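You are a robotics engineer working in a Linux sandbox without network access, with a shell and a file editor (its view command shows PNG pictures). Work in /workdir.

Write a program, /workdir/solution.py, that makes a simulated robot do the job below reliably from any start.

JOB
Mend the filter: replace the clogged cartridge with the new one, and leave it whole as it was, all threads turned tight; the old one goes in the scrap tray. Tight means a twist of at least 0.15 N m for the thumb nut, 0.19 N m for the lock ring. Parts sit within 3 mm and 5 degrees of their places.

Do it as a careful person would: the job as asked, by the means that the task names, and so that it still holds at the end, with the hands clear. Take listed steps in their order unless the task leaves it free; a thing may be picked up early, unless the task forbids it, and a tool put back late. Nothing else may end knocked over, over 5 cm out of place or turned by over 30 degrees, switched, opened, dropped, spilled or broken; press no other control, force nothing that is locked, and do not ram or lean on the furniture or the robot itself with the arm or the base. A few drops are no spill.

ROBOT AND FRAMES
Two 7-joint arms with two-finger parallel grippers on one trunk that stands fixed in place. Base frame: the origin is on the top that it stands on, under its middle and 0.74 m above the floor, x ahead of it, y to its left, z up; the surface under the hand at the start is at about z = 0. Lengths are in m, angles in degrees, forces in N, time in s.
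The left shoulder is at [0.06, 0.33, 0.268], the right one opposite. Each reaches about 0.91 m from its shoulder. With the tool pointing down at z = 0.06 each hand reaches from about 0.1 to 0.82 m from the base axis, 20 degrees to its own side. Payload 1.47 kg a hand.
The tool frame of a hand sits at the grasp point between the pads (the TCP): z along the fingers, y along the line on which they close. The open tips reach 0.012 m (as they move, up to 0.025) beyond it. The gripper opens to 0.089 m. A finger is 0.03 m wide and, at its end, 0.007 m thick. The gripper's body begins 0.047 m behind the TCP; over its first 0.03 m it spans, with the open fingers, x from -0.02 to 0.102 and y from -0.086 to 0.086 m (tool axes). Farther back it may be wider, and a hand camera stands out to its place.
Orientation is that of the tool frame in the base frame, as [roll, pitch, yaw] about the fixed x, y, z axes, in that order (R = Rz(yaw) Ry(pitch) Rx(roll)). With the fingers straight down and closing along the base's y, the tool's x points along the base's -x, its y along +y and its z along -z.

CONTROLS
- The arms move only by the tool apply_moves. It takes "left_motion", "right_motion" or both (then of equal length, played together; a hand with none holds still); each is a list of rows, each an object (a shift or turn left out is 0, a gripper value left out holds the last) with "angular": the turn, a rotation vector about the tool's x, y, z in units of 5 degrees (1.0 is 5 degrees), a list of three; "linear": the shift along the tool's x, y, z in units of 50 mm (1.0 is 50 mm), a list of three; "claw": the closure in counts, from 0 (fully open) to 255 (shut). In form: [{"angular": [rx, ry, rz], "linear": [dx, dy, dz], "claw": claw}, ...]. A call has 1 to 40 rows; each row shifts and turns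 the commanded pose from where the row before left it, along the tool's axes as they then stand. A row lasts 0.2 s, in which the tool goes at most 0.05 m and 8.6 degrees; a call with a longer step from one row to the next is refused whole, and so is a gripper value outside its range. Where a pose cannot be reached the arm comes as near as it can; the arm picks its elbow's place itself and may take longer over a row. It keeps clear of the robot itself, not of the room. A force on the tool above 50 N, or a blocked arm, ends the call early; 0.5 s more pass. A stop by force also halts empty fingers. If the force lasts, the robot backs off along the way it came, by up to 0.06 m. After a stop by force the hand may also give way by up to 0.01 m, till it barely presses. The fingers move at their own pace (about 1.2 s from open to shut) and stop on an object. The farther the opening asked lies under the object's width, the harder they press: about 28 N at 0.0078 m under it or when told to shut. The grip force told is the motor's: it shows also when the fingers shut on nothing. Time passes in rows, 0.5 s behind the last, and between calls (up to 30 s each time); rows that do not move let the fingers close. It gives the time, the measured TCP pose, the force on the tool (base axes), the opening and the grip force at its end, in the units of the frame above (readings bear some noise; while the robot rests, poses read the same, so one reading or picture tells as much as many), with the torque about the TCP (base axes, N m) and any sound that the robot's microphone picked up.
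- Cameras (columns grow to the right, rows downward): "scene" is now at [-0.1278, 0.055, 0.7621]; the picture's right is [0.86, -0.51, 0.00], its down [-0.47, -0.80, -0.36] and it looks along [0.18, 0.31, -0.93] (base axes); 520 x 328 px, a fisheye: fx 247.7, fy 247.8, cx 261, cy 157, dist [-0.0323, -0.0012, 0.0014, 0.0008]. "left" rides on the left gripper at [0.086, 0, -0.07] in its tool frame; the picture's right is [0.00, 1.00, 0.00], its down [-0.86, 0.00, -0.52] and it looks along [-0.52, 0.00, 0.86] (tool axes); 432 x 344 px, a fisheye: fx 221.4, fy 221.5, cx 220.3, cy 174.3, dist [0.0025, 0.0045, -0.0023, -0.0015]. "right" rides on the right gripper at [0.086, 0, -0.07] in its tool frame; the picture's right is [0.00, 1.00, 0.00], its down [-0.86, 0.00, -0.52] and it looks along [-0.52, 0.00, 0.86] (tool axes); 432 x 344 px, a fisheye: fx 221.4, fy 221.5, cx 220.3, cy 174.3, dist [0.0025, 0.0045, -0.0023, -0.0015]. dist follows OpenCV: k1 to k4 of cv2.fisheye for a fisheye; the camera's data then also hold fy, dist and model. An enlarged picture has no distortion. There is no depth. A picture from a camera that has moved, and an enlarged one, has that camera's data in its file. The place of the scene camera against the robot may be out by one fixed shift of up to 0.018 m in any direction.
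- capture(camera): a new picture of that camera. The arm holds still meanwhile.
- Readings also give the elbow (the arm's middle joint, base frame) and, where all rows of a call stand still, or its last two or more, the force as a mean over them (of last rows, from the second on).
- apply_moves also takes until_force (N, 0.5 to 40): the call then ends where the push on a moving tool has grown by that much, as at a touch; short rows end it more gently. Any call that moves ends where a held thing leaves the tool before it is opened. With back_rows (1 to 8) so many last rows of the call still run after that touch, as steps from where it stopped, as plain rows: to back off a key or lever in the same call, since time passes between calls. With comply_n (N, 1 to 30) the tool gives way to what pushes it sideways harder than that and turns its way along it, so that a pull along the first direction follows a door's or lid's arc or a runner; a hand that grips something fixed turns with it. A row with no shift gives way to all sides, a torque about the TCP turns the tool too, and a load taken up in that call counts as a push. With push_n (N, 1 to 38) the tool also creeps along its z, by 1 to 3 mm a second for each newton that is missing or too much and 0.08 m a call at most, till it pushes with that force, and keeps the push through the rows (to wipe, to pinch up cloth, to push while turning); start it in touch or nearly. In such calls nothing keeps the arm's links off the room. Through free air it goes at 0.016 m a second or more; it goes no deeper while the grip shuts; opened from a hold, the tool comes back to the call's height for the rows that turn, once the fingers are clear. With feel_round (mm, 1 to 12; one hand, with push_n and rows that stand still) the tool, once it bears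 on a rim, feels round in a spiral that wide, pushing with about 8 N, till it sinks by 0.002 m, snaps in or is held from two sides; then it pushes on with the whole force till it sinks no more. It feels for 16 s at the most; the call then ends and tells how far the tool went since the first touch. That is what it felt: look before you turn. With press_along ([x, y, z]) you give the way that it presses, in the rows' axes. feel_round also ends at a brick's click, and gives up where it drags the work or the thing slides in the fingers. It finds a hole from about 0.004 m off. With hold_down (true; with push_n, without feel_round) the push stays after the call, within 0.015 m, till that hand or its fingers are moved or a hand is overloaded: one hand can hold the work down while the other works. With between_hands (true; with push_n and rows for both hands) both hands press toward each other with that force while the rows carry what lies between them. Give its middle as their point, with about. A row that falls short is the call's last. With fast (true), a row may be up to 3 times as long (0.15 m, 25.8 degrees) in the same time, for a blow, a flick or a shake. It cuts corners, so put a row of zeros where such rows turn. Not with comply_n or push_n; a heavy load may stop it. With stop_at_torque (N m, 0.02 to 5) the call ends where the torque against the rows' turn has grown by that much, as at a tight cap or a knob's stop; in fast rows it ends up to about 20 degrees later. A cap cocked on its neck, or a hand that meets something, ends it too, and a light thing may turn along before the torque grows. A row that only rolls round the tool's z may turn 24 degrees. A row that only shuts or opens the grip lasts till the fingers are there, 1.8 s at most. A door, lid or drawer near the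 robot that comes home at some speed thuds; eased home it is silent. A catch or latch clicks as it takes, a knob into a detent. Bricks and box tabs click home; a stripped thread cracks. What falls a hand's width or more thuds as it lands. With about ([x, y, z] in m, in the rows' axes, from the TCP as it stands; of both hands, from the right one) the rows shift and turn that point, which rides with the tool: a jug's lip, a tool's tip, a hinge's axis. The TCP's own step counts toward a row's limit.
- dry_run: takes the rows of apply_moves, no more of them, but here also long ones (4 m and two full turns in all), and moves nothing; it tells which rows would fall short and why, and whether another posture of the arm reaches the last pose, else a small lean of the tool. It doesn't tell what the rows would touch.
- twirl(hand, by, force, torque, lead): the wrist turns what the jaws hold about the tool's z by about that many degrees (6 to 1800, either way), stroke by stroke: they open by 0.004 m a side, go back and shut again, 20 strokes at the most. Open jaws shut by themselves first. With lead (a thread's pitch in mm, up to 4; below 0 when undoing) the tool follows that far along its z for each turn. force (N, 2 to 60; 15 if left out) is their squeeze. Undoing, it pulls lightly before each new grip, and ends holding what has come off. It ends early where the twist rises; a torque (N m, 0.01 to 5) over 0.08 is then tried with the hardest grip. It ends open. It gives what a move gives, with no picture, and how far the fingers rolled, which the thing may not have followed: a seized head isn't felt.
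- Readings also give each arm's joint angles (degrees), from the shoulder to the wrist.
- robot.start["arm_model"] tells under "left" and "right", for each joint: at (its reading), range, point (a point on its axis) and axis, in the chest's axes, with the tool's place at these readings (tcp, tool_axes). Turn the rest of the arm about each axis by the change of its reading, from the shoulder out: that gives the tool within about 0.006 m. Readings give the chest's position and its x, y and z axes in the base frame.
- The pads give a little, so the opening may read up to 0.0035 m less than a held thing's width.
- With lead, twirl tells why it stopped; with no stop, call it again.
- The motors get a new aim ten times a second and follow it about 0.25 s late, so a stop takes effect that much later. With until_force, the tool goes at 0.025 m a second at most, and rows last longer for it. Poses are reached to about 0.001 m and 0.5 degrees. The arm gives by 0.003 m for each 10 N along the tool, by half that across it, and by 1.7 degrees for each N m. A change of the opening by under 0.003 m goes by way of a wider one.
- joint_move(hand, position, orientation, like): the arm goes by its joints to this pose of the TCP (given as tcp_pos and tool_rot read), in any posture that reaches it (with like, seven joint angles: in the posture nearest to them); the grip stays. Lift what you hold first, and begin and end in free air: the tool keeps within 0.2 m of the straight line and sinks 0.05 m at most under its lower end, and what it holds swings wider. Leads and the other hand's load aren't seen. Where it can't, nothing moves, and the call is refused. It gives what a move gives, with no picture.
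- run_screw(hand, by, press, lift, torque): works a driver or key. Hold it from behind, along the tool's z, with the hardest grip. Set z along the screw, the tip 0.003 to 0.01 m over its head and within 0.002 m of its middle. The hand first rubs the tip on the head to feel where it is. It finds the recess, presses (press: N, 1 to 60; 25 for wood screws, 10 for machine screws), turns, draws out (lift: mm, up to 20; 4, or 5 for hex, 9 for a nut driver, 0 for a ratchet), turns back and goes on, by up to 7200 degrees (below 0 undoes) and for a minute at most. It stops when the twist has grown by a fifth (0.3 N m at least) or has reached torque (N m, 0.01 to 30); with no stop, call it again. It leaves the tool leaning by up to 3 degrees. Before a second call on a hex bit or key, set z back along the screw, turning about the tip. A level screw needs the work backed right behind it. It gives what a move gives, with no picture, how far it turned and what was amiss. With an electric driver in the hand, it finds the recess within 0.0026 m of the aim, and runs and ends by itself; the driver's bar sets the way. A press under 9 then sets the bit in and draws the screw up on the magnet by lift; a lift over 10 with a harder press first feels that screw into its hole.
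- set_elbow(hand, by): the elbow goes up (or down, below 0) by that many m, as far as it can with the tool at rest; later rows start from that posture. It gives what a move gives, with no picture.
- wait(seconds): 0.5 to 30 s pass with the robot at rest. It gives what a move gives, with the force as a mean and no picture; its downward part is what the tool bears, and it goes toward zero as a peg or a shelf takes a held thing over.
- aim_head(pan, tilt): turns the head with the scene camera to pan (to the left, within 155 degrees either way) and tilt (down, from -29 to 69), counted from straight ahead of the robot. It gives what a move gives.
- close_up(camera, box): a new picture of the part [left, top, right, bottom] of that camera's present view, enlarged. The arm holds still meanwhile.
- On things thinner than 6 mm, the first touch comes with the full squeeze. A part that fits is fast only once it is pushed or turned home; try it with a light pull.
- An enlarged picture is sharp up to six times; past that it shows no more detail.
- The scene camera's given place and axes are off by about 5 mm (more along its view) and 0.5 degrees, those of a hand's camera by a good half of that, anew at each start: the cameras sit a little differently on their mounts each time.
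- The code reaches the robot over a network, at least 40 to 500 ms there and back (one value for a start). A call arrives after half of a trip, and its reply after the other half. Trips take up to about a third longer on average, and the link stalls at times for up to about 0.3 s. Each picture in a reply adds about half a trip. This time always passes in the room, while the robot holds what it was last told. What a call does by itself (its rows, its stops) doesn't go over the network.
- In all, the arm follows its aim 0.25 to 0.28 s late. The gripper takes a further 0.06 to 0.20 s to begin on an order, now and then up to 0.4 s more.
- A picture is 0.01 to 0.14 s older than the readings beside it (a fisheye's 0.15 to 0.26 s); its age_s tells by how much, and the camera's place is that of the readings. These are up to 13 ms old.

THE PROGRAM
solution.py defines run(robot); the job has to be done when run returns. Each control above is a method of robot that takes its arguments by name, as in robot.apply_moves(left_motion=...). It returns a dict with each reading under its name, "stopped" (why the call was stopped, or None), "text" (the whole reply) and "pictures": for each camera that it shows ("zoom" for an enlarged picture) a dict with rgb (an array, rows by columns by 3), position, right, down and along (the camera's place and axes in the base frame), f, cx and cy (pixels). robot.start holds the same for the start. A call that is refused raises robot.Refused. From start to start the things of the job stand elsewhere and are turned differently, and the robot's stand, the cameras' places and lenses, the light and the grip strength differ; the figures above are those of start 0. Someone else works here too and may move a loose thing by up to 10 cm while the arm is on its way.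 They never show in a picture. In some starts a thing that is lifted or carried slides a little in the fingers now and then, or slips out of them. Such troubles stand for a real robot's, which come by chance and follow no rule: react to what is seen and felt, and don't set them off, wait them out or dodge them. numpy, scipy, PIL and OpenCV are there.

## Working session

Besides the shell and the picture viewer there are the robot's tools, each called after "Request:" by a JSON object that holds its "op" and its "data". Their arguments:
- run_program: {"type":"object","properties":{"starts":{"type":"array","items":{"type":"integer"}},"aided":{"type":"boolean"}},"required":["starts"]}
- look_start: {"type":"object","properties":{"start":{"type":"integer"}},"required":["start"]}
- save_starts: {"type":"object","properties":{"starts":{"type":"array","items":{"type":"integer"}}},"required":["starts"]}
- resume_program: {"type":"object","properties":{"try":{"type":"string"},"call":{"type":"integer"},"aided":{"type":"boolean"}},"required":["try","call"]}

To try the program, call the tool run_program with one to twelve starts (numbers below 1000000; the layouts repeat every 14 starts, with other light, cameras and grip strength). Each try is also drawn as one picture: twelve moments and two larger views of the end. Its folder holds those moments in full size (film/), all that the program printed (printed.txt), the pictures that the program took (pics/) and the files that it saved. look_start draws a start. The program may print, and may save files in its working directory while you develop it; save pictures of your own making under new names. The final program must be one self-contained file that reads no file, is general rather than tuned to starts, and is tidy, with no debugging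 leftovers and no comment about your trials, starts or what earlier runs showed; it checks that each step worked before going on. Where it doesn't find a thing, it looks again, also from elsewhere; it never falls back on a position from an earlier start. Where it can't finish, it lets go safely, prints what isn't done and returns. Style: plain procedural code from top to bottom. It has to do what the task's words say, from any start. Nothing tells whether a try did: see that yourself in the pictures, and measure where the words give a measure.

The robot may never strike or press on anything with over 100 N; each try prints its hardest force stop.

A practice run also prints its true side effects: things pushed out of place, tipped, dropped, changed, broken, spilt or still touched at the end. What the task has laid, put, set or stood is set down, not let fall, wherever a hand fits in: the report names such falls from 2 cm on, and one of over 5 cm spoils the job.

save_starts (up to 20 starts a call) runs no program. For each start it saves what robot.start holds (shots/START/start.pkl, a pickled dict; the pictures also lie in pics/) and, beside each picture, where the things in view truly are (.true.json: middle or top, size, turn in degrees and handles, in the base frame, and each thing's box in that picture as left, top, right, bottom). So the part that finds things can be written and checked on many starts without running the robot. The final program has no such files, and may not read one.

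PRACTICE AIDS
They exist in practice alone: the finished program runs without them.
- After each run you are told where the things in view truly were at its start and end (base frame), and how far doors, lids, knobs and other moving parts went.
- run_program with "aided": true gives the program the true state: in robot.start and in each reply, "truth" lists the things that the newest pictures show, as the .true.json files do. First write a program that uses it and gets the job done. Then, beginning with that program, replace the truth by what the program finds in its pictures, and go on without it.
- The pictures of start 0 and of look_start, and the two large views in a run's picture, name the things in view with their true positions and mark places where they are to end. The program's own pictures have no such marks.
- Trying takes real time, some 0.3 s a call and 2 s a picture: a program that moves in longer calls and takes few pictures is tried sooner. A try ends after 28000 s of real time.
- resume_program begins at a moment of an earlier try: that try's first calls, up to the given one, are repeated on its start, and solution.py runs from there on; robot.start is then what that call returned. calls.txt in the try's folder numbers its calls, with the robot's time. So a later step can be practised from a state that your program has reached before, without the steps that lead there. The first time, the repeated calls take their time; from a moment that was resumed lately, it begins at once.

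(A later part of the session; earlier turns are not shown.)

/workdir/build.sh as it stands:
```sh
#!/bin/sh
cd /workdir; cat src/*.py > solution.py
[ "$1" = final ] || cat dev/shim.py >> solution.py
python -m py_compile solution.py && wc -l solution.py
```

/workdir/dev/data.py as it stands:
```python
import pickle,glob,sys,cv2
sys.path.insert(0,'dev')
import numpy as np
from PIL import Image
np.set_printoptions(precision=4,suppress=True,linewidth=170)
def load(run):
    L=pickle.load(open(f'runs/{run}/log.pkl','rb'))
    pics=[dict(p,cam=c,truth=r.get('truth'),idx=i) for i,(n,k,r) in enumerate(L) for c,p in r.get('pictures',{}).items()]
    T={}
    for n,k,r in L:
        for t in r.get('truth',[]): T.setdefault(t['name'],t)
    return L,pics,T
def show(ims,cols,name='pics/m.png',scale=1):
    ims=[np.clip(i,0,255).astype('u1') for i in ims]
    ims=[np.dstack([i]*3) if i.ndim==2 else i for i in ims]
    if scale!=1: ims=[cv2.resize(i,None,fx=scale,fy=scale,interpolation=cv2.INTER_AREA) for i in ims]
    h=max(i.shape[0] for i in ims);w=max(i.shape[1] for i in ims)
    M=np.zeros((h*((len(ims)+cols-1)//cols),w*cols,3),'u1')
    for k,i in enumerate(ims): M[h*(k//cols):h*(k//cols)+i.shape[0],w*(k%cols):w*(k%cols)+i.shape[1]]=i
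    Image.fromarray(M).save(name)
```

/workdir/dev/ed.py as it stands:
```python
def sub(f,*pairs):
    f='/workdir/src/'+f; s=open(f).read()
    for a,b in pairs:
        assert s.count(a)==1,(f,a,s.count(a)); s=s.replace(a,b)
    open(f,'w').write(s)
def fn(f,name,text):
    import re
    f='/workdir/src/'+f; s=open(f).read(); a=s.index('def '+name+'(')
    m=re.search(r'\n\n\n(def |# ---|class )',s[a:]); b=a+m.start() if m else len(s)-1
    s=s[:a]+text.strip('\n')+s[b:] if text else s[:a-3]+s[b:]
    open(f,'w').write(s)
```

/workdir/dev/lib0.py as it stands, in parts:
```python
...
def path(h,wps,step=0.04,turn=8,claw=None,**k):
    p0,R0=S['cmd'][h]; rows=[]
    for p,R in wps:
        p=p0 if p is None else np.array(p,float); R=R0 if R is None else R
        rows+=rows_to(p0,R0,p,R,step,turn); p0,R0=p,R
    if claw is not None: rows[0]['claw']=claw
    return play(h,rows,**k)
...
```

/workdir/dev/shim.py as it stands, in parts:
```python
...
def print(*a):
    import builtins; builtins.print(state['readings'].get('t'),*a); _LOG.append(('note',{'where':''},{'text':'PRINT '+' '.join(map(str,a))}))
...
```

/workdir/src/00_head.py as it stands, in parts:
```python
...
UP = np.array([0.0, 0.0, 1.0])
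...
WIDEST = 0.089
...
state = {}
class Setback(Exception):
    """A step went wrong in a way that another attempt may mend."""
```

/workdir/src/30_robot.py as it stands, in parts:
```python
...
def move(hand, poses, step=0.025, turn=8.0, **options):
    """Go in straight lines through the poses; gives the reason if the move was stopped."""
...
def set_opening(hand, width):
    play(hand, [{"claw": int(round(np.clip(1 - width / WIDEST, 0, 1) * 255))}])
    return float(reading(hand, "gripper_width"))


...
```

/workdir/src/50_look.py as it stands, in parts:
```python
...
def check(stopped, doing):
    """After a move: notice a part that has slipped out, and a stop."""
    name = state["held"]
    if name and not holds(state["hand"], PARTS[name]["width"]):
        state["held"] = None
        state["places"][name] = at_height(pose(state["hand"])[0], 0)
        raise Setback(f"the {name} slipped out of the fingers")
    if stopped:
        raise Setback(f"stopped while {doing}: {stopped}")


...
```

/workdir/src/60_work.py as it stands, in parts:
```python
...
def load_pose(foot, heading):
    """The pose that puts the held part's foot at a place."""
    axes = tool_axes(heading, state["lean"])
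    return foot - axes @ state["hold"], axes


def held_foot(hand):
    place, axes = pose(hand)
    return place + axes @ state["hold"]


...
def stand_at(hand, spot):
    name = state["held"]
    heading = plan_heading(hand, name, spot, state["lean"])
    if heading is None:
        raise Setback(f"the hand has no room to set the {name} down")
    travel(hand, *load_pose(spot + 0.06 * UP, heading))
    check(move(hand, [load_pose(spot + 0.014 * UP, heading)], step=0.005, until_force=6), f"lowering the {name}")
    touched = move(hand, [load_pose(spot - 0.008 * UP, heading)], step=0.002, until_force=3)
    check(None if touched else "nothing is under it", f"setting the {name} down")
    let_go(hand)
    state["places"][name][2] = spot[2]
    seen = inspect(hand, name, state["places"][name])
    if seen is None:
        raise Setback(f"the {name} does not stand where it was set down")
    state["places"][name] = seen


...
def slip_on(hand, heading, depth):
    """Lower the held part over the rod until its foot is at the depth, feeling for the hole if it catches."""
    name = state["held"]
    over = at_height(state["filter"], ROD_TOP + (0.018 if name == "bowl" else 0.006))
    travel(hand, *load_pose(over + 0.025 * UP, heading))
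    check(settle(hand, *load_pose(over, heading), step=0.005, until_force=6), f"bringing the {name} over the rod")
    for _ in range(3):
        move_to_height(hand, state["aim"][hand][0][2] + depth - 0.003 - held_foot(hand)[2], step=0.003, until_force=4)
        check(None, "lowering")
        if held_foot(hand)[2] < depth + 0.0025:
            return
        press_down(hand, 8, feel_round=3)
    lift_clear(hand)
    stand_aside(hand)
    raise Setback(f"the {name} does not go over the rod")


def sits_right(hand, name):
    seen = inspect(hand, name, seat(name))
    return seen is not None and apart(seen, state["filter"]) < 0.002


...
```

View /workdir/start0/pics/000_scene.png

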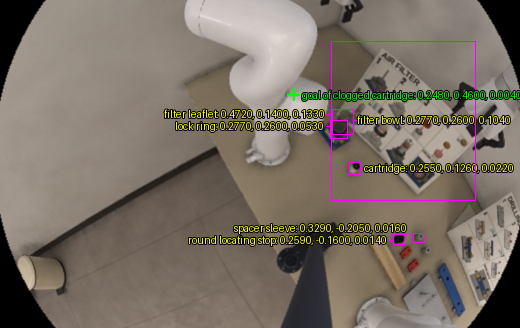

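View /workdir/runs/020_start5/film.png

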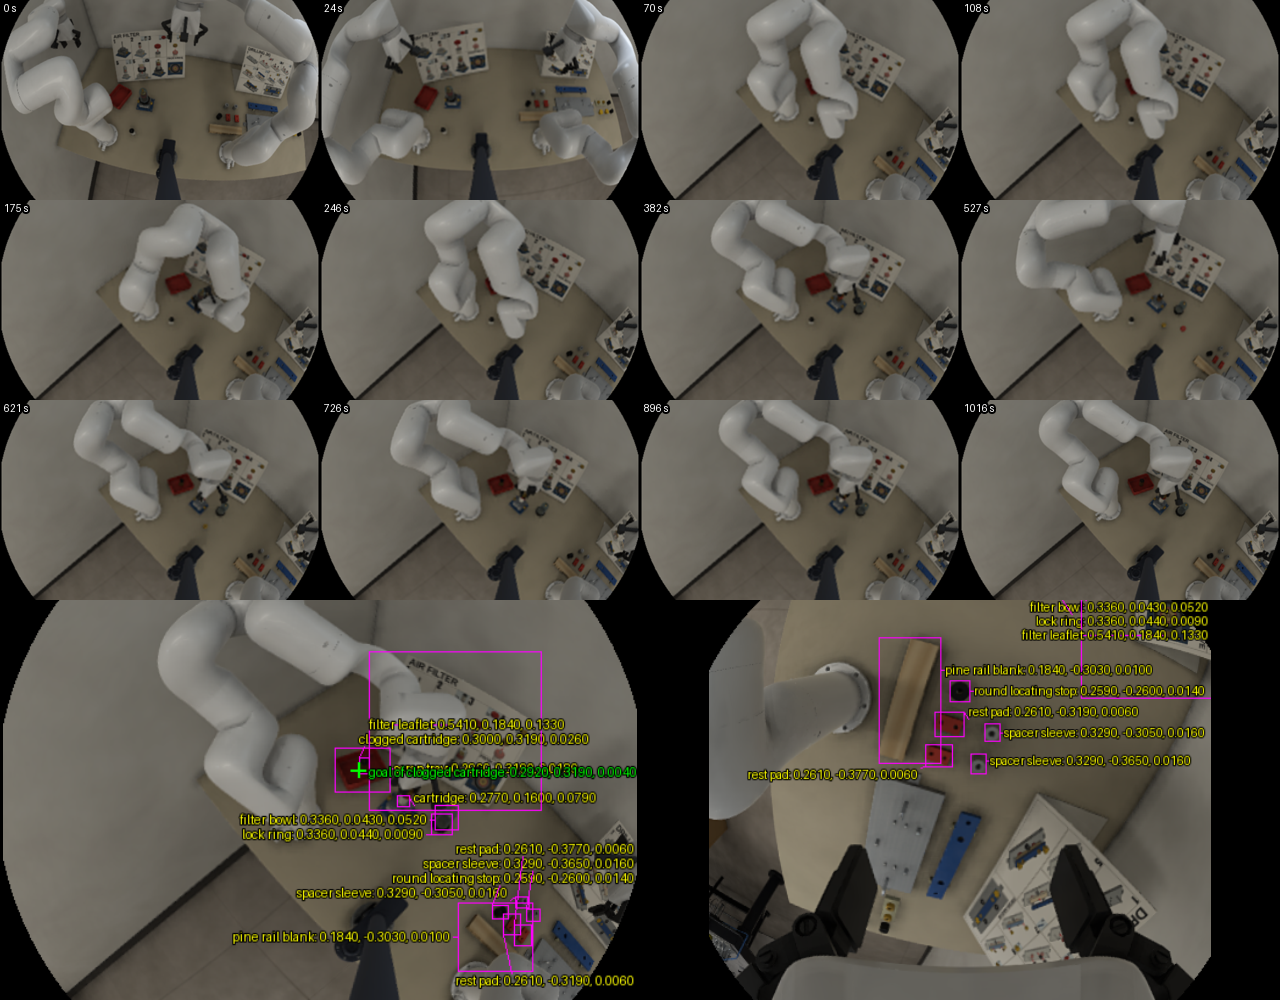

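```bash
cd /workdir && cat runs/020_start5/printed.txt runs/020_start1/printed.txt; ls runs/020_start5/pics | tr '\n' ' ' | head -c 2500; python - <<'E'
import pickle
L=pickle.load(open('runs/020_start8/log.pkl','rb'))
t=0
for n,k,r in L:
    t=r.get('t',t)
    if n=='note' and r['text'].startswith('STEP'): print(t,r['text'])
for n,k,r in L:
    if 'truth' in r and len(r['truth'])>6:
        for x in r['truth']: print(x)
        break
E
```

```text
638.2 Trying again: the thumb nut slipped out of the fingers.
639.4 Trying again: stopped while travelling: stopped (left hand): the held thing left the tool; the commanded pose is now the measured one.
1015.6 Giving up: the thumb nut does not get tight. Not done: tighten the thumb nut, put the bowl back, tighten the lock ring, clear the hands.
871.0 Trying again: stopped while lowering the bowl: stopped in row 10 (left hand): the force on the tool changed by as much as was asked; the commanded pose now lies on the row's line, as far along as the tool got.
951.9 Trying again: stopped while lowering the bowl: stopped in row 9 (left hand): the force on the tool changed by as much as was asked; the commanded pose now lies on the row's line, as far along as the tool got.
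1009.8 Trying again: stopped while lowering the bowl: stopped in row 9 (left hand): the force on the tool changed by as much as was asked; the commanded pose now lies on the row's line, as far along as the tool got.
1096.5 Trying again: the bowl does not go over the rod.
1190.4 Giving up: stopped while lowering the bowl: stopped in row 10 (left hand): the force on the tool changed by as much as was asked; the commanded pose now lies on the row's line, as far along as the tool got. Not done: put the bowl back, tighten the lock ring, clear the hands.
000_left.json 000_left.png 000_right.json 000_right.png 000_scene.json 000_scene.png 003_left.json 003_left.png 007_right.json 007_right.png 009_right.json 009_right.png 012_scene.json 012_scene.png 014_right.json 014_right.png 017_scene.json 017_scene.png 020_left.json 020_left.png 022_left.json 022_left.png 025_left.json 025_left.png 027_scene.json 027_scene.png 032_left.json 032_left.png 033_zoom.json 033_zoom.png 037_left.json 037_left.png 038_zoom.json 038_zoom.png 042_left.json 042_left.png 043_zoom.json 043_zoom.png 193_left.json 193_left.png 194_zoom.json 194_zoom.png 208_left.json 208_left.png 209_zoom.json 209_zoom.png 213_left.json 213_left.png 214_zoom.json 214_zoom.png 217_left.json 217_left.png 218_zoom.json 218_zoom.png 315_left.json 315_left.png 316_zoom.json 316_zoom.png 320_left.json 320_left.png 321_zoom.json 321_zoom.png 337_left.json 337_left.png 338_zoom.json 338_zoom.png 341_left.json 341_left.png 344_left.json 344_left.png 346_scene.json 346_scene.png 350_left.json 350_left.png 351_zoom.json 351_zoom.png 367_left.json 367_left.png 368_zoom.json 368_zoom.png 373_left.json 373_left.png 374_zoom.json 374_zoom.png 387_left.json 387_left.png 388_zoom.json 388_zoom.png 393_left.json 393_left.png 394_zoom.json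 394_zoom.png 410_left.json 410_left.png 411_zoom.json 411_zoom.png 415_left.json 415_left.png 416_zoom.json 416_zoom.png 425_left.json 425_left.png 426_zoom.json 426_zoom.png 431_left.json 431_left.png 432_zoom.json 432_zoom.png 30.3 STEP 1 find_axis []
48.2 STEP 2 take_off_bowl []
247.3 STEP 3 refine_axis []
256.6 STEP 4 undo_nut []
402.2 STEP 5 set_aside ['baffle disc']
426.2 STEP 6 scrap_old_cartridge []
465.9 STEP 7 put_in ['new cartridge']
493.3 STEP 8 put_in ['baffle disc']
515.2 STEP 9 start_nut []
533.6 STEP 10 do_up_nut []
680.0 STEP 11 put_in ['bowl']
708.3 STEP 12 work_ring []
891.7 STEP 13 park []
{'name': 'cartridge', 'centre': [0.264, 0.229, 0.022], 'size': [0.026, 0.026, 0.044], 'yaw': 44.0, 'tilt': 0, 'foot_top_z': [0.0, 0.044]}
{'name': 'baffle disc', 'centre': [0.277, 0.11, 0.106], 'size': [0.032, 0.032, 0.01], 'yaw': -90.0, 'tilt': 0, 'foot_top_z': [0.101, 0.111]}
{'name': 'filter bowl', 'centre': [0.277, 0.11, 0.104], 'size': [0.047, 0.047, 0.103], 'yaw': -90.0, 'tilt': 0, 'foot_top_z': [0.052, 0.155]}
{'name': 'thumb nut', 'centre': [0.277, 0.11, 0.118], 'size': [0.025, 0.025, 0.015], 'yaw': -90.0, 'tilt': 0, 'foot_top_z': [0.111, 0.126]}
{'name': 'lock ring', 'centre': [0.277, 0.11, 0.053], 'size': [0.057, 0.057, 0.017], 'yaw': -90.0, 'tilt': 0, 'foot_top_z': [0.044, 0.061]}
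{'name': 'clogged cartridge', 'centre': [0.277, 0.11, 0.079], 'size': [0.026, 0.026, 0.044], 'yaw': -90.0, 'tilt': 0, 'foot_top_z': [0.057, 0.101]}
{'name': 'scrap tray', 'top': [0.264, 0.379, 0.004], 'size': [0.12, 0.09], 'yaw': -86.0}
{'name': 'filter leaflet', 'centre': [0.538, 0.196, 0.133], 'size': [0.42, 0.193, 0.265], 'yaw': -85.0, 'tilt': 0, 'foot_top_z': [0.0, 0.265]}
{'name': 'scrap tray', 'centre': [0.264, 0.379, 0.018], 'size': [0.13, 0.1, 0.035], 'yaw': -86.0, 'tilt': 0, 'foot_top_z': [0.0, 0.035]}
```

```bash
cd /workdir && cat > dev/events.py <<'E'
# in-hand slides / things moved, from the truth in the logs
import sys,pickle,numpy as np
from scipy.spatial.transform import Rotation as R
W={'filter bowl':.042,'thumb nut':.025,'baffle disc':.032,'cartridge':.026,'clogged cartridge':.026}
for run in sys.argv[1:]:
    L=pickle.load(open(f'{run}/log.pkl','rb')); print('==',run)
    last={}; rel={}; c=0; t=0; P=None
    for n,k,r in L:
        if n=='note':
            c+=r['text'].startswith('REFUSED')
            if r['text'].startswith('PRINT'): print('  ',t,r['text'][6:130])
            continue
        c+=n!='start'; t=r.get('t',t)
        if 'left_tcp_pos' in r: P={h:(np.array(r[h+'_tcp_pos']),R.from_euler('xyz',r[h+'_tool_rot'],degrees=True).as_matrix(),r[h+'_gripper_width'],r[h+'_gripper_force']) for h in('left','right')}
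        w='/'.join(x for x in k['where'].split('/') if x not in('play','move'))[-40:]
        names=[x['name'] for x in r.get('truth',[]) if 'centre' in x]
        for x in r.get('truth',[]):
            if 'centre' not in x or names.count(x['name'])>1: continue
            m=x['name']; p=np.array(x['centre'])
            if m not in list(W)+['lock ring','scrap tray','filter leaflet']: continue
            h=[h for h in P if m in W and abs(P[h][2]-W[m])<.004 and P[h][3]>5 and np.linalg.norm(P[h][0]-p)<.045 and (m!='cartridge' and m!='clogged cartridge' or np.linalg.norm(P[h][0]-p)<.04)]
            if h:
                q=(p-P[h[0]][0])@P[h[0]][1]
                if m in rel and (np.linalg.norm(q-rel[m][0])>.002 or abs(x['tilt']-rel[m][1])>3) and 'stroke' not in w: print(f'   {t} c{c} SLIDE {m} {np.round((q-rel[m][0])*1000,1)} tilt {x["tilt"]} z{p[2]} {w}')
                rel[m]=q,x['tilt']
            else:
                if m in last and np.linalg.norm(p-last[m])>.008 and not (m=='lock ring' and 'filter bowl' in rel): print(f'   {t} c{c} {"FELL" if m in rel else "MOVED"} {m} {last[m]} -> {p} tilt {x["tilt"]} {w}')
                rel.pop(m,None)
            last[m]=p
E
python dev/events.py runs/016_* runs/017_* runs/018* runs/019* runs/020_* | cut -c1-170 | head -70
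```

```text
== runs/016_start0
   390.5 Trying again: stopped while reaching for the thumb nut: out of reach.
   391.5 Trying again: stopped while rising: out of reach.
   392.6 Trying again: stopped while rising: out of reach.
   393.6 Trying again: stopped while rising: out of reach.
   394.6 Giving up: stopped while rising: out of reach. Not done: take off the thumb nut, take off the baffle disc, scrap the old car
== runs/016_start1
   371.3 Trying again: stopped while reaching for the thumb nut: out of reach.
   372.1 Trying again: stopped while rising: out of reach.
   373.0 Trying again: stopped while rising: out of reach.
   373.8 Trying again: stopped while rising: out of reach.
   374.7 Giving up: stopped while rising: out of reach. Not done: take off the thumb nut, take off the baffle disc, scrap the old car
== runs/016_start11
   574.8 Trying again: stopped while reaching for the thumb nut: out of reach.
   574.8 Trying again: the arm finds no way to its goal.
   574.8 Trying again: the arm finds no way to its goal.
   574.8 Trying again: the arm finds no way to its goal.
   574.8 Giving up: the arm finds no way to its goal. Not done: take off the thumb nut, take off the baffle disc, scrap the old cartr
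== runs/016_start6
   179.4 c88 MOVED filter leaflet [ 0.489 -0.013  0.133] -> [ 0.49  -0.038  0.133] tilt 0 undo_ring/ring_stroke
   367.4 Trying again: stopped while reaching for the thumb nut: out of reach.
   367.4 Trying again: the arm finds no way to its goal.
   367.4 Trying again: the arm finds no way to its goal.
   367.4 Trying again: the arm finds no way to its goal.
   367.4 Giving up: the arm finds no way to its goal. Not done: take off the thumb nut, take off the baffle disc, scrap the old cartr
== runs/017_start1
   46.3 Trying again: the arm finds no way to its goal.
   46.3 Trying again: the arm finds no way to its goal.
   46.3 Trying again: the arm finds no way to its goal.
   46.3 Trying again: the arm finds no way to its goal.
   46.3 Giving up: the arm finds no way to its goal. Not done: undo the lock ring, take off the bowl, measure the rod, take off the 
== runs/017_start12
   459.0 Trying again: stopped while coming down: out of reach.
   460.9 Trying again: stopped while coming down: out of reach.
   462.6 Trying again: stopped while coming down: out of reach.
   464.4 Trying again: stopped while coming down: out of reach.
   466.2 Giving up: stopped while coming down: out of reach. Not done: take off the baffle disc, scrap the old cartridge, put in the 
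== runs/017_start6
   257.0 Trying again: stopped while lifting: stopped in row 4 (left hand): the force on the tool changed by as much as was asked; th
   505.3 c307 SLIDE clogged cartridge [ 1.7 -0.   2.2] tilt 2 z0.196 scrap_old_cartridge/stand_at/travel
   597.7 c363 MOVED thumb nut [0.355 0.117 0.008] -> [0.281 0.12  0.008] tilt 0 start_nut/take/approach/travel
   954.2 Giving up: the thumb nut does not get tight. Not done: tighten the thumb nut, put the bowl back, tighten the lock ring, clea
== runs/017_start8
   231.0 Trying again: stopped while lifting: stopped in row 5 (left hand): the force on the tool changed by as much as was asked; th
   232.3 c139 SLIDE filter bowl [ 0.2 -0.4  8.4] tilt 1 z0.11 set_aside/stand_at/travel/move_to_height
   232.3 Trying again: stopped while rising: stopped in row 3 (left hand): the force on the tool passed its limit at 50 N (the readin
   233.9 c140 SLIDE filter bowl [0.4 0.5 2.5] tilt 1 z0.197 set_aside/stand_at/travel/move_to_height
   904.1 Giving up: the thumb nut does not get tight. Not done: tighten the thumb nut, put the bowl back, tighten the lock ring, cleaTraceback (most recent call last):
  File "/workdir/dev/events.py", line 6, in <module>
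    L=pickle.load(open(f'{run}/log.pkl','rb')); print('==',run)
                  ~~~~^^^^^^^^^^^^^^^^^^^^^^^
FileNotFoundError: [Errno 2] No such file or directory: 'runs/018_start6/log.pkl'
```

```bash
cd /workdir && python dev/events.py runs/020_* | cut -c1-150 | head -40
python - <<'E'
import sys; sys.path.insert(0,'/workdir/dev')
from ed import *
sub('60_work.py',
('''    check(move(hand, [load_pose(spot + 0.014 * UP, heading)], step=0.005, until_force=6), f"lowering the {name}")
    touched = move(hand, [load_pose(spot - 0.008 * UP, heading)], step=0.002, until_force=3)
''','''    touched = move(hand, [load_pose(spot + 0.02 * UP, heading)], step=0.005, until_force=4) \\
        or move(hand, [load_pose(spot - 0.015 * UP, heading)], step=0.002, until_force=3)
'''),
('''        if held_foot(hand)[2] < depth + 0.0025:
''','''        if held_foot(hand)[2] < depth + 0.0025 or sits_right(hand, name):
'''))
sub('50_look.py',
('''        raise Setback(f"the {name} slipped out''','''        set_opening(state["hand"], WIDEST)
        raise Setback(f"the {name} slipped out'''))
E
./build.sh
```

```text
== runs/020_start1
   791.3 c513 SLIDE filter bowl [-1.3  1.  16. ] tilt 0 z0.066 put_in/take/lift_clear/move_to_height
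   871.0 Trying again: stopped while lowering the bowl: stopped in row 10 (left hand): the force on the tool changed by as much as wa
   951.9 Trying again: stopped while lowering the bowl: stopped in row 9 (left hand): the force on the tool changed by as much as was
   1009.8 Trying again: stopped while lowering the bowl: stopped in row 9 (left hand): the force on the tool changed by as much as was
   1096.5 Trying again: the bowl does not go over the rod.
   1107.7 c595 SLIDE filter bowl [-0.3  0.2 22.5] tilt 0 z0.059 put_in/take/lift_clear/move_to_height
   1190.4 Giving up: stopped while lowering the bowl: stopped in row 10 (left hand): the force on the tool changed by as much as was a
== runs/020_start12
   959.3 The filter is mended.
== runs/020_start5
   638.2 c372 FELL thumb nut [0.205 0.052 0.038] -> [0.256 0.009 0.008] tilt 180 start_nut/slip_on/travel/move_to_height
   638.2 Trying again: the thumb nut slipped out of the fingers.
   639.4 Trying again: stopped while travelling: stopped (left hand): the held thing left the tool; the commanded pose is now the mea
   662.1 c389 SLIDE thumb nut [0.4 0.1 2.9] tilt 179 z0.158 start_nut/slip_on/travel
   1015.6 Giving up: the thumb nut does not get tight. Not done: tighten the thumb nut, put the bowl back, tighten the lock ring, clea
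== runs/020_start8
   899.0 The filter is mended.
1222 solution.py
```

Request:
{"op": "run_program", "data": {"starts": [0,2,3,4,6,7,9,10,11,13], "aided": true}}

```text
start 0: the program ran to its end; ended at 1224 s after 698 calls; force stops 0; side effects: none; picture: runs/021_start0/film.png
truly, at the start (base frame, m): cartridge middle [0.255, 0.126, 0.022], turned -27.0 degrees; baffle disc middle [0.277, 0.26, 0.106], turned -90.0 degrees; filter bowl middle [0.277, 0.26, 0.104], turned -90.0 degrees; thumb nut middle [0.277, 0.26, 0.118], turned -90.0 degrees; lock ring middle [0.277, 0.26, 0.053], turned -90.0 degrees; clogged cartridge middle [0.277, 0.26, 0.079], turned -90.0 degrees; scrap tray top [0.248, 0.46, 0.004], turned 159.0 degrees; filter leaflet middle [0.472, 0.14, 0.133], turned -77.0 degrees; scrap tray middle [0.248, 0.46, 0.018], turned 159.0 degrees; round locating stop middle [0.259, -0.16, 0.014], turned -90.0 degrees; spacer sleeve middle [0.329, -0.205, 0.016], turned -90.0 degrees
truly, at the end (base frame, m): cartridge middle [0.277, 0.26, 0.079], turned -24.0 degrees; baffle disc middle [0.277, 0.26, 0.106], turned -90.0 degrees; filter bowl middle [0.277, 0.259, 0.104], turned -85.0 degrees; thumb nut middle [0.277, 0.26, 0.118], turned 18.0 degrees; lock ring middle [0.277, 0.26, 0.052], turned -111.0 degrees; clogged cartridge middle [0.252, 0.46, 0.026], turned -105.0 degrees; scrap tray top [0.248, 0.46, 0.004], turned 159.0 degrees; spacer sleeve middle [0.329, -0.265, 0.016], turned -90.0 degrees; rest pad middle [0.261, -0.277, 0.006], turned -90.0 degrees; spacer sleeve middle [0.329, -0.205, 0.016], turned -90.0 degrees; rest pad middle [0.261, -0.219, 0.006], turned -90.0 degrees; filter leaflet middle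 [0.472, 0.14, 0.133], turned -77.0 degrees; round locating stop middle [0.259, -0.16, 0.014], turned -90.0 degrees; pine rail blank middle [0.184, -0.203, 0.01], turned -90.0 degrees; jig leaflet middle [0.556, -0.495, 0.133], turned -90.0 degrees
1218.2 Trying again: stopped while rising: out of reach.
1219.6 Trying again: stopped while rising: out of reach.
1220.9 Trying again: stopped while rising: out of reach.
1222.1 Trying again: stopped while rising: out of reach.
1223.4 Giving up: stopped while rising: out of reach. Not done: clear the hands.

start 2: the program ran to its end; ended at 1065 s after 650 calls; force stops 0; side effects: none; picture: runs/021_start2/film.png
truly, at the start (base frame, m): cartridge middle [0.144, 0.222, 0.022], turned -176.0 degrees; baffle disc middle [0.277, 0.16, 0.106], turned -90.0 degrees; filter bowl middle [0.277, 0.16, 0.104], turned -90.0 degrees; thumb nut middle [0.277, 0.16, 0.118], turned -90.0 degrees; lock ring middle [0.277, 0.16, 0.053], turned -90.0 degrees; clogged cartridge middle [0.277, 0.16, 0.079], turned -90.0 degrees; scrap tray top [0.273, 0.338, 0.004], turned 97.0 degrees; filter leaflet middle [0.538, 0.159, 0.133], turned -85.0 degrees; scrap tray middle [0.273, 0.338, 0.018], turned 97.0 degrees
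truly, at the end (base frame, m): cartridge middle [0.277, 0.16, 0.079], turned 168.0 degrees; baffle disc middle [0.277, 0.16, 0.106], turned -90.0 degrees; filter bowl middle [0.277, 0.16, 0.104], turned -89.0 degrees; thumb nut middle [0.277, 0.16, 0.118], turned 51.0 degrees; lock ring middle [0.277, 0.16, 0.052], turned -140.0 degrees; clogged cartridge middle [0.278, 0.339, 0.026], turned 165.0 degrees; scrap tray top [0.273, 0.338, 0.004], turned 97.0 degrees; spacer sleeve middle [0.329, -0.305, 0.016], turned -90.0 degrees; round locating stop middle [0.259, -0.26, 0.014], turned -90.0 degrees; scrap tray middle [0.273, 0.338, 0.018], turned 97.0 degrees; spacer sleeve middle [0.329, -0.365, 0.016], turned -90.0 degrees; rest pad middle [0.261, -0.319, 0.006], turned -90.0 degrees; rest pad middle [0.261, -0.377, 0.006], turned -90.0 degrees; pine rail blank middle [0.184, -0.303, 0.01], turned -90.0 degrees; filter leaflet middle [0.538, 0.159, 0.133], turned -85.0 degrees
1065.4 The filter is mended.

start 3: the program ran to its end; ended at 760 s after 514 calls; force stops 0; side effects: none; picture: runs/021_start3/film.png
truly, at the start (base frame, m): cartridge middle [0.344, 0.337, 0.022], turned 122.0 degrees; baffle disc middle [0.277, 0.26, 0.106], turned -90.0 degrees; filter bowl middle [0.277, 0.26, 0.104], turned -90.0 degrees; thumb nut middle [0.277, 0.26, 0.118], turned -90.0 degrees; lock ring middle [0.277, 0.26, 0.053], turned -90.0 degrees; clogged cartridge middle [0.277, 0.26, 0.079], turned -90.0 degrees; scrap tray top [0.215, 0.421, 0.004], turned 172.0 degrees; filter leaflet middle [0.537, 0.297, 0.133], turned -95.0 degrees; scrap tray middle [0.215, 0.421, 0.018], turned 172.0 degrees
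truly, at the end (base frame, m): cartridge middle [0.344, 0.337, 0.022], turned 122.0 degrees; baffle disc middle [0.372, 0.446, 0.005], turned -90.0 degrees; filter bowl middle [0.361, 0.161, 0.052], turned -60.0 degrees; thumb nut middle [0.253, 0.131, 0.008], turned -23.0 degrees; lock ring middle [0.36, 0.16, 0.009], turned -57.0 degrees; clogged cartridge middle [0.217, 0.428, 0.026], turned 0.0 degrees; scrap tray top [0.215, 0.421, 0.004], turned 172.0 degrees; scrap tray middle [0.215, 0.421, 0.018], turned 172.0 degrees; filter leaflet middle [0.537, 0.297, 0.133], turned -95.0 degrees; spacer sleeve middle [0.329, -0.265, 0.016], turned -90.0 degrees; rest pad middle [0.261, -0.277, 0.006], turned -90.0 degrees; spacer sleeve middle [0.329, -0.205, 0.016], turned -90.0 degrees; rest pad middle [0.261, -0.219, 0.006], turned -90.0 degrees; round locating stop middle [0.259, -0.16, 0.014], turned -90.0 degrees; pine rail blank middle [0.184, -0.203, 0.01], turned -90.0 degrees; jig leaflet middle [0.556, -0.495, 0.133], turned -90.0 degrees
523.0 Trying again: the old cartridge does not stand where it was set down.
591.5 Trying again: the old cartridge does not stand where it was set down.
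651.7 Trying again: the old cartridge is not where it seemed to be.
708.3 Trying again: the old cartridge is not where it seemed to be.
759.3 Giving up: the old cartridge does not stand where it was set down. Not done: scrap the old cartridge, put in the new cartridge, put the baffle disc back, put the thumb nut back, tighten the thumb nut, put the bowl back, tighten the lock ring, clear the hands.

start 4: the program ran to its end; ended at 1108 s after 629 calls; force stops 0; side effects: none; picture: runs/021_start4/film.png
truly, at the start (base frame, m): cartridge middle [0.27, 0.149, 0.022], turned -174.0 degrees; baffle disc middle [0.277, 0.26, 0.106], turned -90.0 degrees; filter bowl middle [0.277, 0.26, 0.104], turned -90.0 degrees; thumb nut middle [0.277, 0.26, 0.118], turned -90.0 degrees; lock ring middle [0.277, 0.26, 0.053], turned -90.0 degrees; clogged cartridge middle [0.277, 0.26, 0.079], turned -90.0 degrees; scrap tray top [0.182, 0.441, 0.004], turned -68.0 degrees; filter leaflet middle [0.503, 0.229, 0.133], turned -103.0 degrees; scrap tray middle [0.182, 0.441, 0.018], turned -68.0 degrees; round locating stop middle [0.259, -0.16, 0.014], turned -90.0 degrees
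truly, at the end (base frame, m): cartridge middle [0.277, 0.259, 0.079], turned -174.0 degrees; baffle disc middle [0.277, 0.26, 0.106], turned -91.0 degrees; filter bowl middle [0.277, 0.26, 0.104], turned -87.0 degrees; thumb nut middle [0.277, 0.26, 0.118], turned 57.0 degrees; lock ring middle [0.277, 0.26, 0.052], turned -138.0 degrees; clogged cartridge middle [0.18, 0.441, 0.026], turned -29.0 degrees; scrap tray top [0.182, 0.441, 0.004], turned -68.0 degrees; spacer sleeve middle [0.329, -0.265, 0.016], turned -90.0 degrees; rest pad middle [0.261, -0.277, 0.006], turned -90.0 degrees; filter leaflet middle [0.503, 0.229, 0.133], turned -103.0 degrees; spacer sleeve middle [0.329, -0.205, 0.016], turned -90.0 degrees; rest pad middle [0.261, -0.219, 0.006], turned -90.0 degrees; round locating stop middle [0.259, -0.16, 0.014], turned -90.0 degrees; pine rail blank middle [0.184, -0.203, 0.01], turned -90.0 degrees; scrap tray middle [0.182, 0.441, 0.018], turned -68.0 degrees; jig leaflet middle [0.555, -0.495, 0.133], turned -90.0 degrees
1108.0 The filter is mended.

start 6: the program ran to its end; ended at 951 s after 569 calls; force stops 0; side effects: none; picture: runs/021_start6/film.png
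truly, at the start (base frame, m): cartridge middle [0.134, 0.082, 0.022], turned -13.0 degrees; baffle disc middle [0.238, 0.059, 0.106], turned -135.0 degrees; filter bowl middle [0.238, 0.059, 0.104], turned -135.0 degrees; thumb nut middle [0.238, 0.059, 0.118], turned -135.0 degrees; lock ring middle [0.238, 0.059, 0.053], turned -135.0 degrees; clogged cartridge middle [0.238, 0.059, 0.079], turned -135.0 degrees; scrap tray top [0.214, 0.282, 0.004], turned 171.0 degrees; filter leaflet middle [0.489, -0.013, 0.133], turned -148.0 degrees; scrap tray middle [0.214, 0.282, 0.018], turned 171.0 degrees
truly, at the end (base frame, m): cartridge middle [0.239, 0.058, 0.079], turned -13.0 degrees; baffle disc middle [0.239, 0.059, 0.106], turned -135.0 degrees; filter bowl middle [0.238, 0.058, 0.104], turned -135.0 degrees; thumb nut middle [0.238, 0.059, 0.118], turned -18.0 degrees; lock ring middle [0.238, 0.059, 0.052], turned -155.0 degrees; clogged cartridge middle [0.222, 0.284, 0.026], turned -120.0 degrees; scrap tray top [0.214, 0.282, 0.004], turned 171.0 degrees; scrap tray middle [0.214, 0.282, 0.018], turned 171.0 degrees; filter leaflet middle [0.489, -0.013, 0.133], turned -148.0 degrees
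950.7 The filter is mended.

start 7: the program ran to its end; ended at 607 s after 351 calls; force stops 0; side effects: none; picture: runs/021_start7/film.png
truly, at the start (base frame, m): cartridge middle [0.176, 0.235, 0.022], turned 106.0 degrees; baffle disc middle [0.277, 0.16, 0.106], turned -90.0 degrees; filter bowl middle [0.277, 0.16, 0.104], turned -90.0 degrees; thumb nut middle [0.277, 0.16, 0.118], turned -90.0 degrees; lock ring middle [0.277, 0.16, 0.053], turned -90.0 degrees; clogged cartridge middle [0.277, 0.16, 0.079], turned -90.0 degrees; scrap tray top [0.244, 0.387, 0.004], turned -85.0 degrees; filter leaflet middle [0.521, 0.165, 0.133], turned -70.0 degrees; scrap tray middle [0.244, 0.387, 0.018], turned -85.0 degrees
truly, at the end (base frame, m): cartridge middle [0.094, 0.175, 0.013], turned 97.0 degrees; baffle disc middle [0.16, 0.099, 0.005], turned -75.0 degrees; filter bowl middle [0.376, 0.076, 0.052], turned -60.0 degrees; thumb nut middle [0.25, 0.034, 0.008], turned -5.0 degrees; lock ring middle [0.376, 0.076, 0.009], turned -56.0 degrees; clogged cartridge middle [0.247, 0.392, 0.026], turned 120.0 degrees; scrap tray top [0.244, 0.387, 0.004], turned -85.0 degrees; filter leaflet middle [0.521, 0.165, 0.133], turned -70.0 degrees; spacer sleeve middle [0.329, -0.305, 0.016], turned -90.0 degrees; round locating stop middle [0.259, -0.26, 0.014], turned -90.0 degrees; spacer sleeve middle [0.329, -0.365, 0.016], turned -90.0 degrees; rest pad middle [0.261, -0.319, 0.006], turned -90.0 degrees; rest pad middle [0.261, -0.377, 0.006], turned -90.0 degrees; pine rail blank middle [0.184, -0.303, 0.01], turned -90.0 degrees; scrap tray middle [0.244, 0.387, 0.018], turned -85.0 degrees
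595.2 Trying again: the new cartridge slipped out of the fingers.
606.8 Trying again: the hand has no room for the new cartridge.
606.8 Trying again: the hand has no room for the new cartridge.
606.8 Trying again: the hand has no room for the new cartridge.
606.8 Giving up: the hand has no room for the new cartridge. Not done: put in the new cartridge, put the baffle disc back, put the thumb nut back, tighten the thumb nut, put the bowl back, tighten the lock ring, clear the hands.

start 9: the program ran to its end; ended at 1209 s after 612 calls; force stops 0; side effects: none; picture: runs/021_start9/film.png
truly, at the start (base frame, m): cartridge middle [0.276, 0.045, 0.022], turned 34.0 degrees; baffle disc middle [0.277, 0.16, 0.106], turned -90.0 degrees; filter bowl middle [0.277, 0.16, 0.104], turned -90.0 degrees; thumb nut middle [0.277, 0.16, 0.118], turned -90.0 degrees; lock ring middle [0.277, 0.16, 0.053], turned -90.0 degrees; clogged cartridge middle [0.277, 0.16, 0.079], turned -90.0 degrees; scrap tray top [0.219, 0.358, 0.004], turned -150.0 degrees; filter leaflet middle [0.531, 0.101, 0.133], turned -79.0 degrees; scrap tray middle [0.219, 0.358, 0.018], turned -150.0 degrees
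truly, at the end (base frame, m): cartridge middle [0.277, 0.16, 0.079], turned 34.0 degrees; baffle disc middle [0.277, 0.159, 0.106], turned -91.0 degrees; filter bowl middle [0.277, 0.16, 0.104], turned -90.0 degrees; thumb nut middle [0.277, 0.16, 0.118], turned 119.0 degrees; lock ring middle [0.277, 0.16, 0.052], turned -110.0 degrees; clogged cartridge middle [0.225, 0.36, 0.026], turned -76.0 degrees; scrap tray top [0.219, 0.358, 0.004], turned -150.0 degrees; spacer sleeve middle [0.329, -0.305, 0.016], turned -90.0 degrees; round locating stop middle [0.259, -0.26, 0.014], turned -90.0 degrees; spacer sleeve middle [0.329, -0.365, 0.016], turned -90.0 degrees; rest pad middle [0.261, -0.319, 0.006], turned -90.0 degrees; scrap tray middle [0.219, 0.358, 0.018], turned -150.0 degrees; rest pad middle [0.261, -0.377, 0.006], turned -90.0 degrees; pine rail blank middle [0.184, -0.303, 0.01], turned -90.0 degrees; filter leaflet middle [0.531, 0.101, 0.133], turned -79.0 degrees
1208.6 The filter is mended.

start 10: the program ran to its end; ended at 1038 s after 556 calls; force stops 0; side effects: none; picture: runs/021_start10/film.png
truly, at the start (base frame, m): cartridge middle [0.161, 0.01, 0.022], turned 179.0 degrees; baffle disc middle [0.238, 0.059, 0.106], turned -135.0 degrees; filter bowl middle [0.238, 0.059, 0.104], turned -135.0 degrees; thumb nut middle [0.238, 0.059, 0.118], turned -135.0 degrees; lock ring middle [0.238, 0.059, 0.053], turned -135.0 degrees; clogged cartridge middle [0.238, 0.059, 0.079], turned -135.0 degrees; scrap tray top [0.2, 0.208, 0.004], turned 100.0 degrees; filter leaflet middle [0.469, -0.079, 0.133], turned -132.0 degrees; scrap tray middle [0.2, 0.208, 0.018], turned 100.0 degrees
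truly, at the end (base frame, m): cartridge middle [0.238, 0.059, 0.079], turned 179.0 degrees; baffle disc middle [0.238, 0.059, 0.106], turned -135.0 degrees; filter bowl middle [0.238, 0.058, 0.104], turned -135.0 degrees; thumb nut middle [0.238, 0.059, 0.118], turned 7.0 degrees; lock ring middle [0.238, 0.059, 0.052], turned -169.0 degrees; clogged cartridge middle [0.2, 0.212, 0.026], turned -90.0 degrees; scrap tray top [0.2, 0.208, 0.004], turned 100.0 degrees; scrap tray middle [0.2, 0.208, 0.018], turned 100.0 degrees; filter leaflet middle [0.469, -0.079, 0.133], turned -132.0 degrees
1037.7 The filter is mended.

start 11: the program ran to its end; ended at 1056 s after 562 calls; force stops 0; side effects: none; picture: runs/021_start11/film.png
truly, at the start (base frame, m): cartridge middle [0.086, 0.048, 0.022], turned -67.0 degrees; baffle disc middle [0.168, -0.012, 0.106], turned -135.0 degrees; filter bowl middle [0.168, -0.012, 0.104], turned -135.0 degrees; thumb nut middle [0.168, -0.012, 0.118], turned -135.0 degrees; lock ring middle [0.168, -0.012, 0.053], turned -135.0 degrees; clogged cartridge middle [0.168, -0.012, 0.079], turned -135.0 degrees; scrap tray top [0.243, 0.253, 0.004], turned -106.0 degrees; filter leaflet middle [0.388, -0.059, 0.133], turned -144.0 degrees; scrap tray middle [0.243, 0.253, 0.018], turned -106.0 degrees
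truly, at the end (base frame, m): cartridge middle [0.086, 0.048, 0.022], turned -67.0 degrees; baffle disc middle [-0.097, 0.128, 0.005], turned -150.0 degrees; filter bowl middle [0.241, 0.095, 0.052], turned -105.0 degrees; thumb nut middle [0.348, 0.12, 0.008], turned 6.0 degrees; lock ring middle [0.24, 0.095, 0.009], turned -98.0 degrees; clogged cartridge middle [0.242, 0.256, 0.026], turned -145.0 degrees; scrap tray top [0.243, 0.253, 0.004], turned -106.0 degrees; filter leaflet middle [0.388, -0.059, 0.133], turned -144.0 degrees; scrap tray middle [0.243, 0.253, 0.018], turned -106.0 degrees
748.6 Trying again: the new cartridge is not where it seemed to be.
824.4 Trying again: the new cartridge is not where it seemed to be.
901.2 Trying again: the new cartridge is not where it seemed to be.
978.4 Trying again: the new cartridge is not where it seemed to be.
1055.5 Giving up: the new cartridge is not where it seemed to be. Not done: put in the new cartridge, put the baffle disc back, put the thumb nut back, tighten the thumb nut, put the bowl back, tighten the lock ring, clear the hands.

start 13: the program ran to its end; ended at 1188 s after 680 calls; force stops 0; side effects: none; picture: runs/021_start13/film.png
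truly, at the start (base frame, m): cartridge middle [0.208, 0.223, 0.022], turned 69.0 degrees; baffle disc middle [0.277, 0.16, 0.106], turned -90.0 degrees; filter bowl middle [0.277, 0.16, 0.104], turned -90.0 degrees; thumb nut middle [0.277, 0.16, 0.118], turned -90.0 degrees; lock ring middle [0.277, 0.16, 0.053], turned -90.0 degrees; clogged cartridge middle [0.277, 0.16, 0.079], turned -90.0 degrees; scrap tray top [0.324, 0.302, 0.004], turned 118.0 degrees; scrap tray middle [0.324, 0.302, 0.018], turned 118.0 degrees; filter leaflet middle [0.555, 0.086, 0.133], turned -88.0 degrees
truly, at the end (base frame, m): cartridge middle [0.277, 0.159, 0.079], turned 56.0 degrees; baffle disc middle [0.277, 0.159, 0.106], turned -91.0 degrees; filter bowl middle [0.277, 0.16, 0.104], turned -93.0 degrees; thumb nut middle [0.277, 0.16, 0.118], turned 86.0 degrees; lock ring middle [0.277, 0.16, 0.052], turned -97.0 degrees; clogged cartridge middle [0.329, 0.308, 0.026], turned -135.0 degrees; scrap tray top [0.324, 0.302, 0.004], turned 118.0 degrees; spacer sleeve middle [0.329, -0.305, 0.016], turned -90.0 degrees; round locating stop middle [0.259, -0.26, 0.014], turned -90.0 degrees; scrap tray middle [0.324, 0.302, 0.018], turned 118.0 degrees; spacer sleeve middle [0.329, -0.365, 0.016], turned -90.0 degrees; rest pad middle [0.261, -0.319, 0.006], turned -90.0 degrees; rest pad middle [0.261, -0.377, 0.006], turned -90.0 degrees; pine rail blank middle [0.184, -0.303, 0.01], turned -90.0 degrees; filter leaflet middle [0.555, 0.086, 0.133], turned -88.0 degrees
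1188.0 The filter is mended.
```

```bash
cd /workdir && python dev/events.py runs/021_* | cut -c1-150 | grep -v "Trying\|Giving\|mended"; df -h . | tail -1; du -sh runs
```

```text
== runs/021_start0
   636.5 c364 SLIDE cartridge [ 0.1 -0.8  3.4] tilt 0 z0.172 put_in/slip_on/travel
== runs/021_start10
== runs/021_start11
   658.1 c327 SLIDE clogged cartridge [ 5.  -0.5 15.7] tilt 1 z0.154 cartridge/take/lift_clear/move_to_height
== runs/021_start13
== runs/021_start2
== runs/021_start3
== runs/021_start4
== runs/021_start6
== runs/021_start7
   593.2 c341 FELL cartridge [0.175 0.235 0.177] -> [0.094 0.176 0.013] tilt 90 put_in/slip_on/travel
== runs/021_start9
/dev/vda        252G  2.6G   79G   4% /
1.3G	runs
```

```bash
cd /workdir && cat > dev/last.py <<'E'
# usage: last.py scale cols run:t0:t1:cams:max ...
import sys; sys.path.insert(0,'dev')
from data import *
ims=[]
for a in sys.argv[3:]:
    run,t0,t1,cams,mx=a.split(':'); L=pickle.load(open(f'runs/{run}/log.pkl','rb')); t=0; got=[]
    for i,(n,k,r) in enumerate(L):
        t=r.get('t',t)
        for c,p in r.get('pictures',{}).items():
            if float(t0)<=t<=float(t1) and c[0] in cams: got.append((i,t,c,p['rgb']))
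    for i,t,c,im in got[:int(mx)]:
        s=float(sys.argv[1])/im.shape[1]; im=cv2.resize(im,None,fx=s,fy=s,interpolation=cv2.INTER_AREA)
        cv2.putText(im,f'{run[9:]} #{i} {t:.0f}',(3,12),0,.4,(255,255,0)); ims.append(im)
show(ims,int(sys.argv[2]))
E
python dev/last.py 320 4 021_start3:520:524:lz:2 021_start11:672:700:lz:4 021_start7:590:700:lz:2
```

```text
(no output)
```

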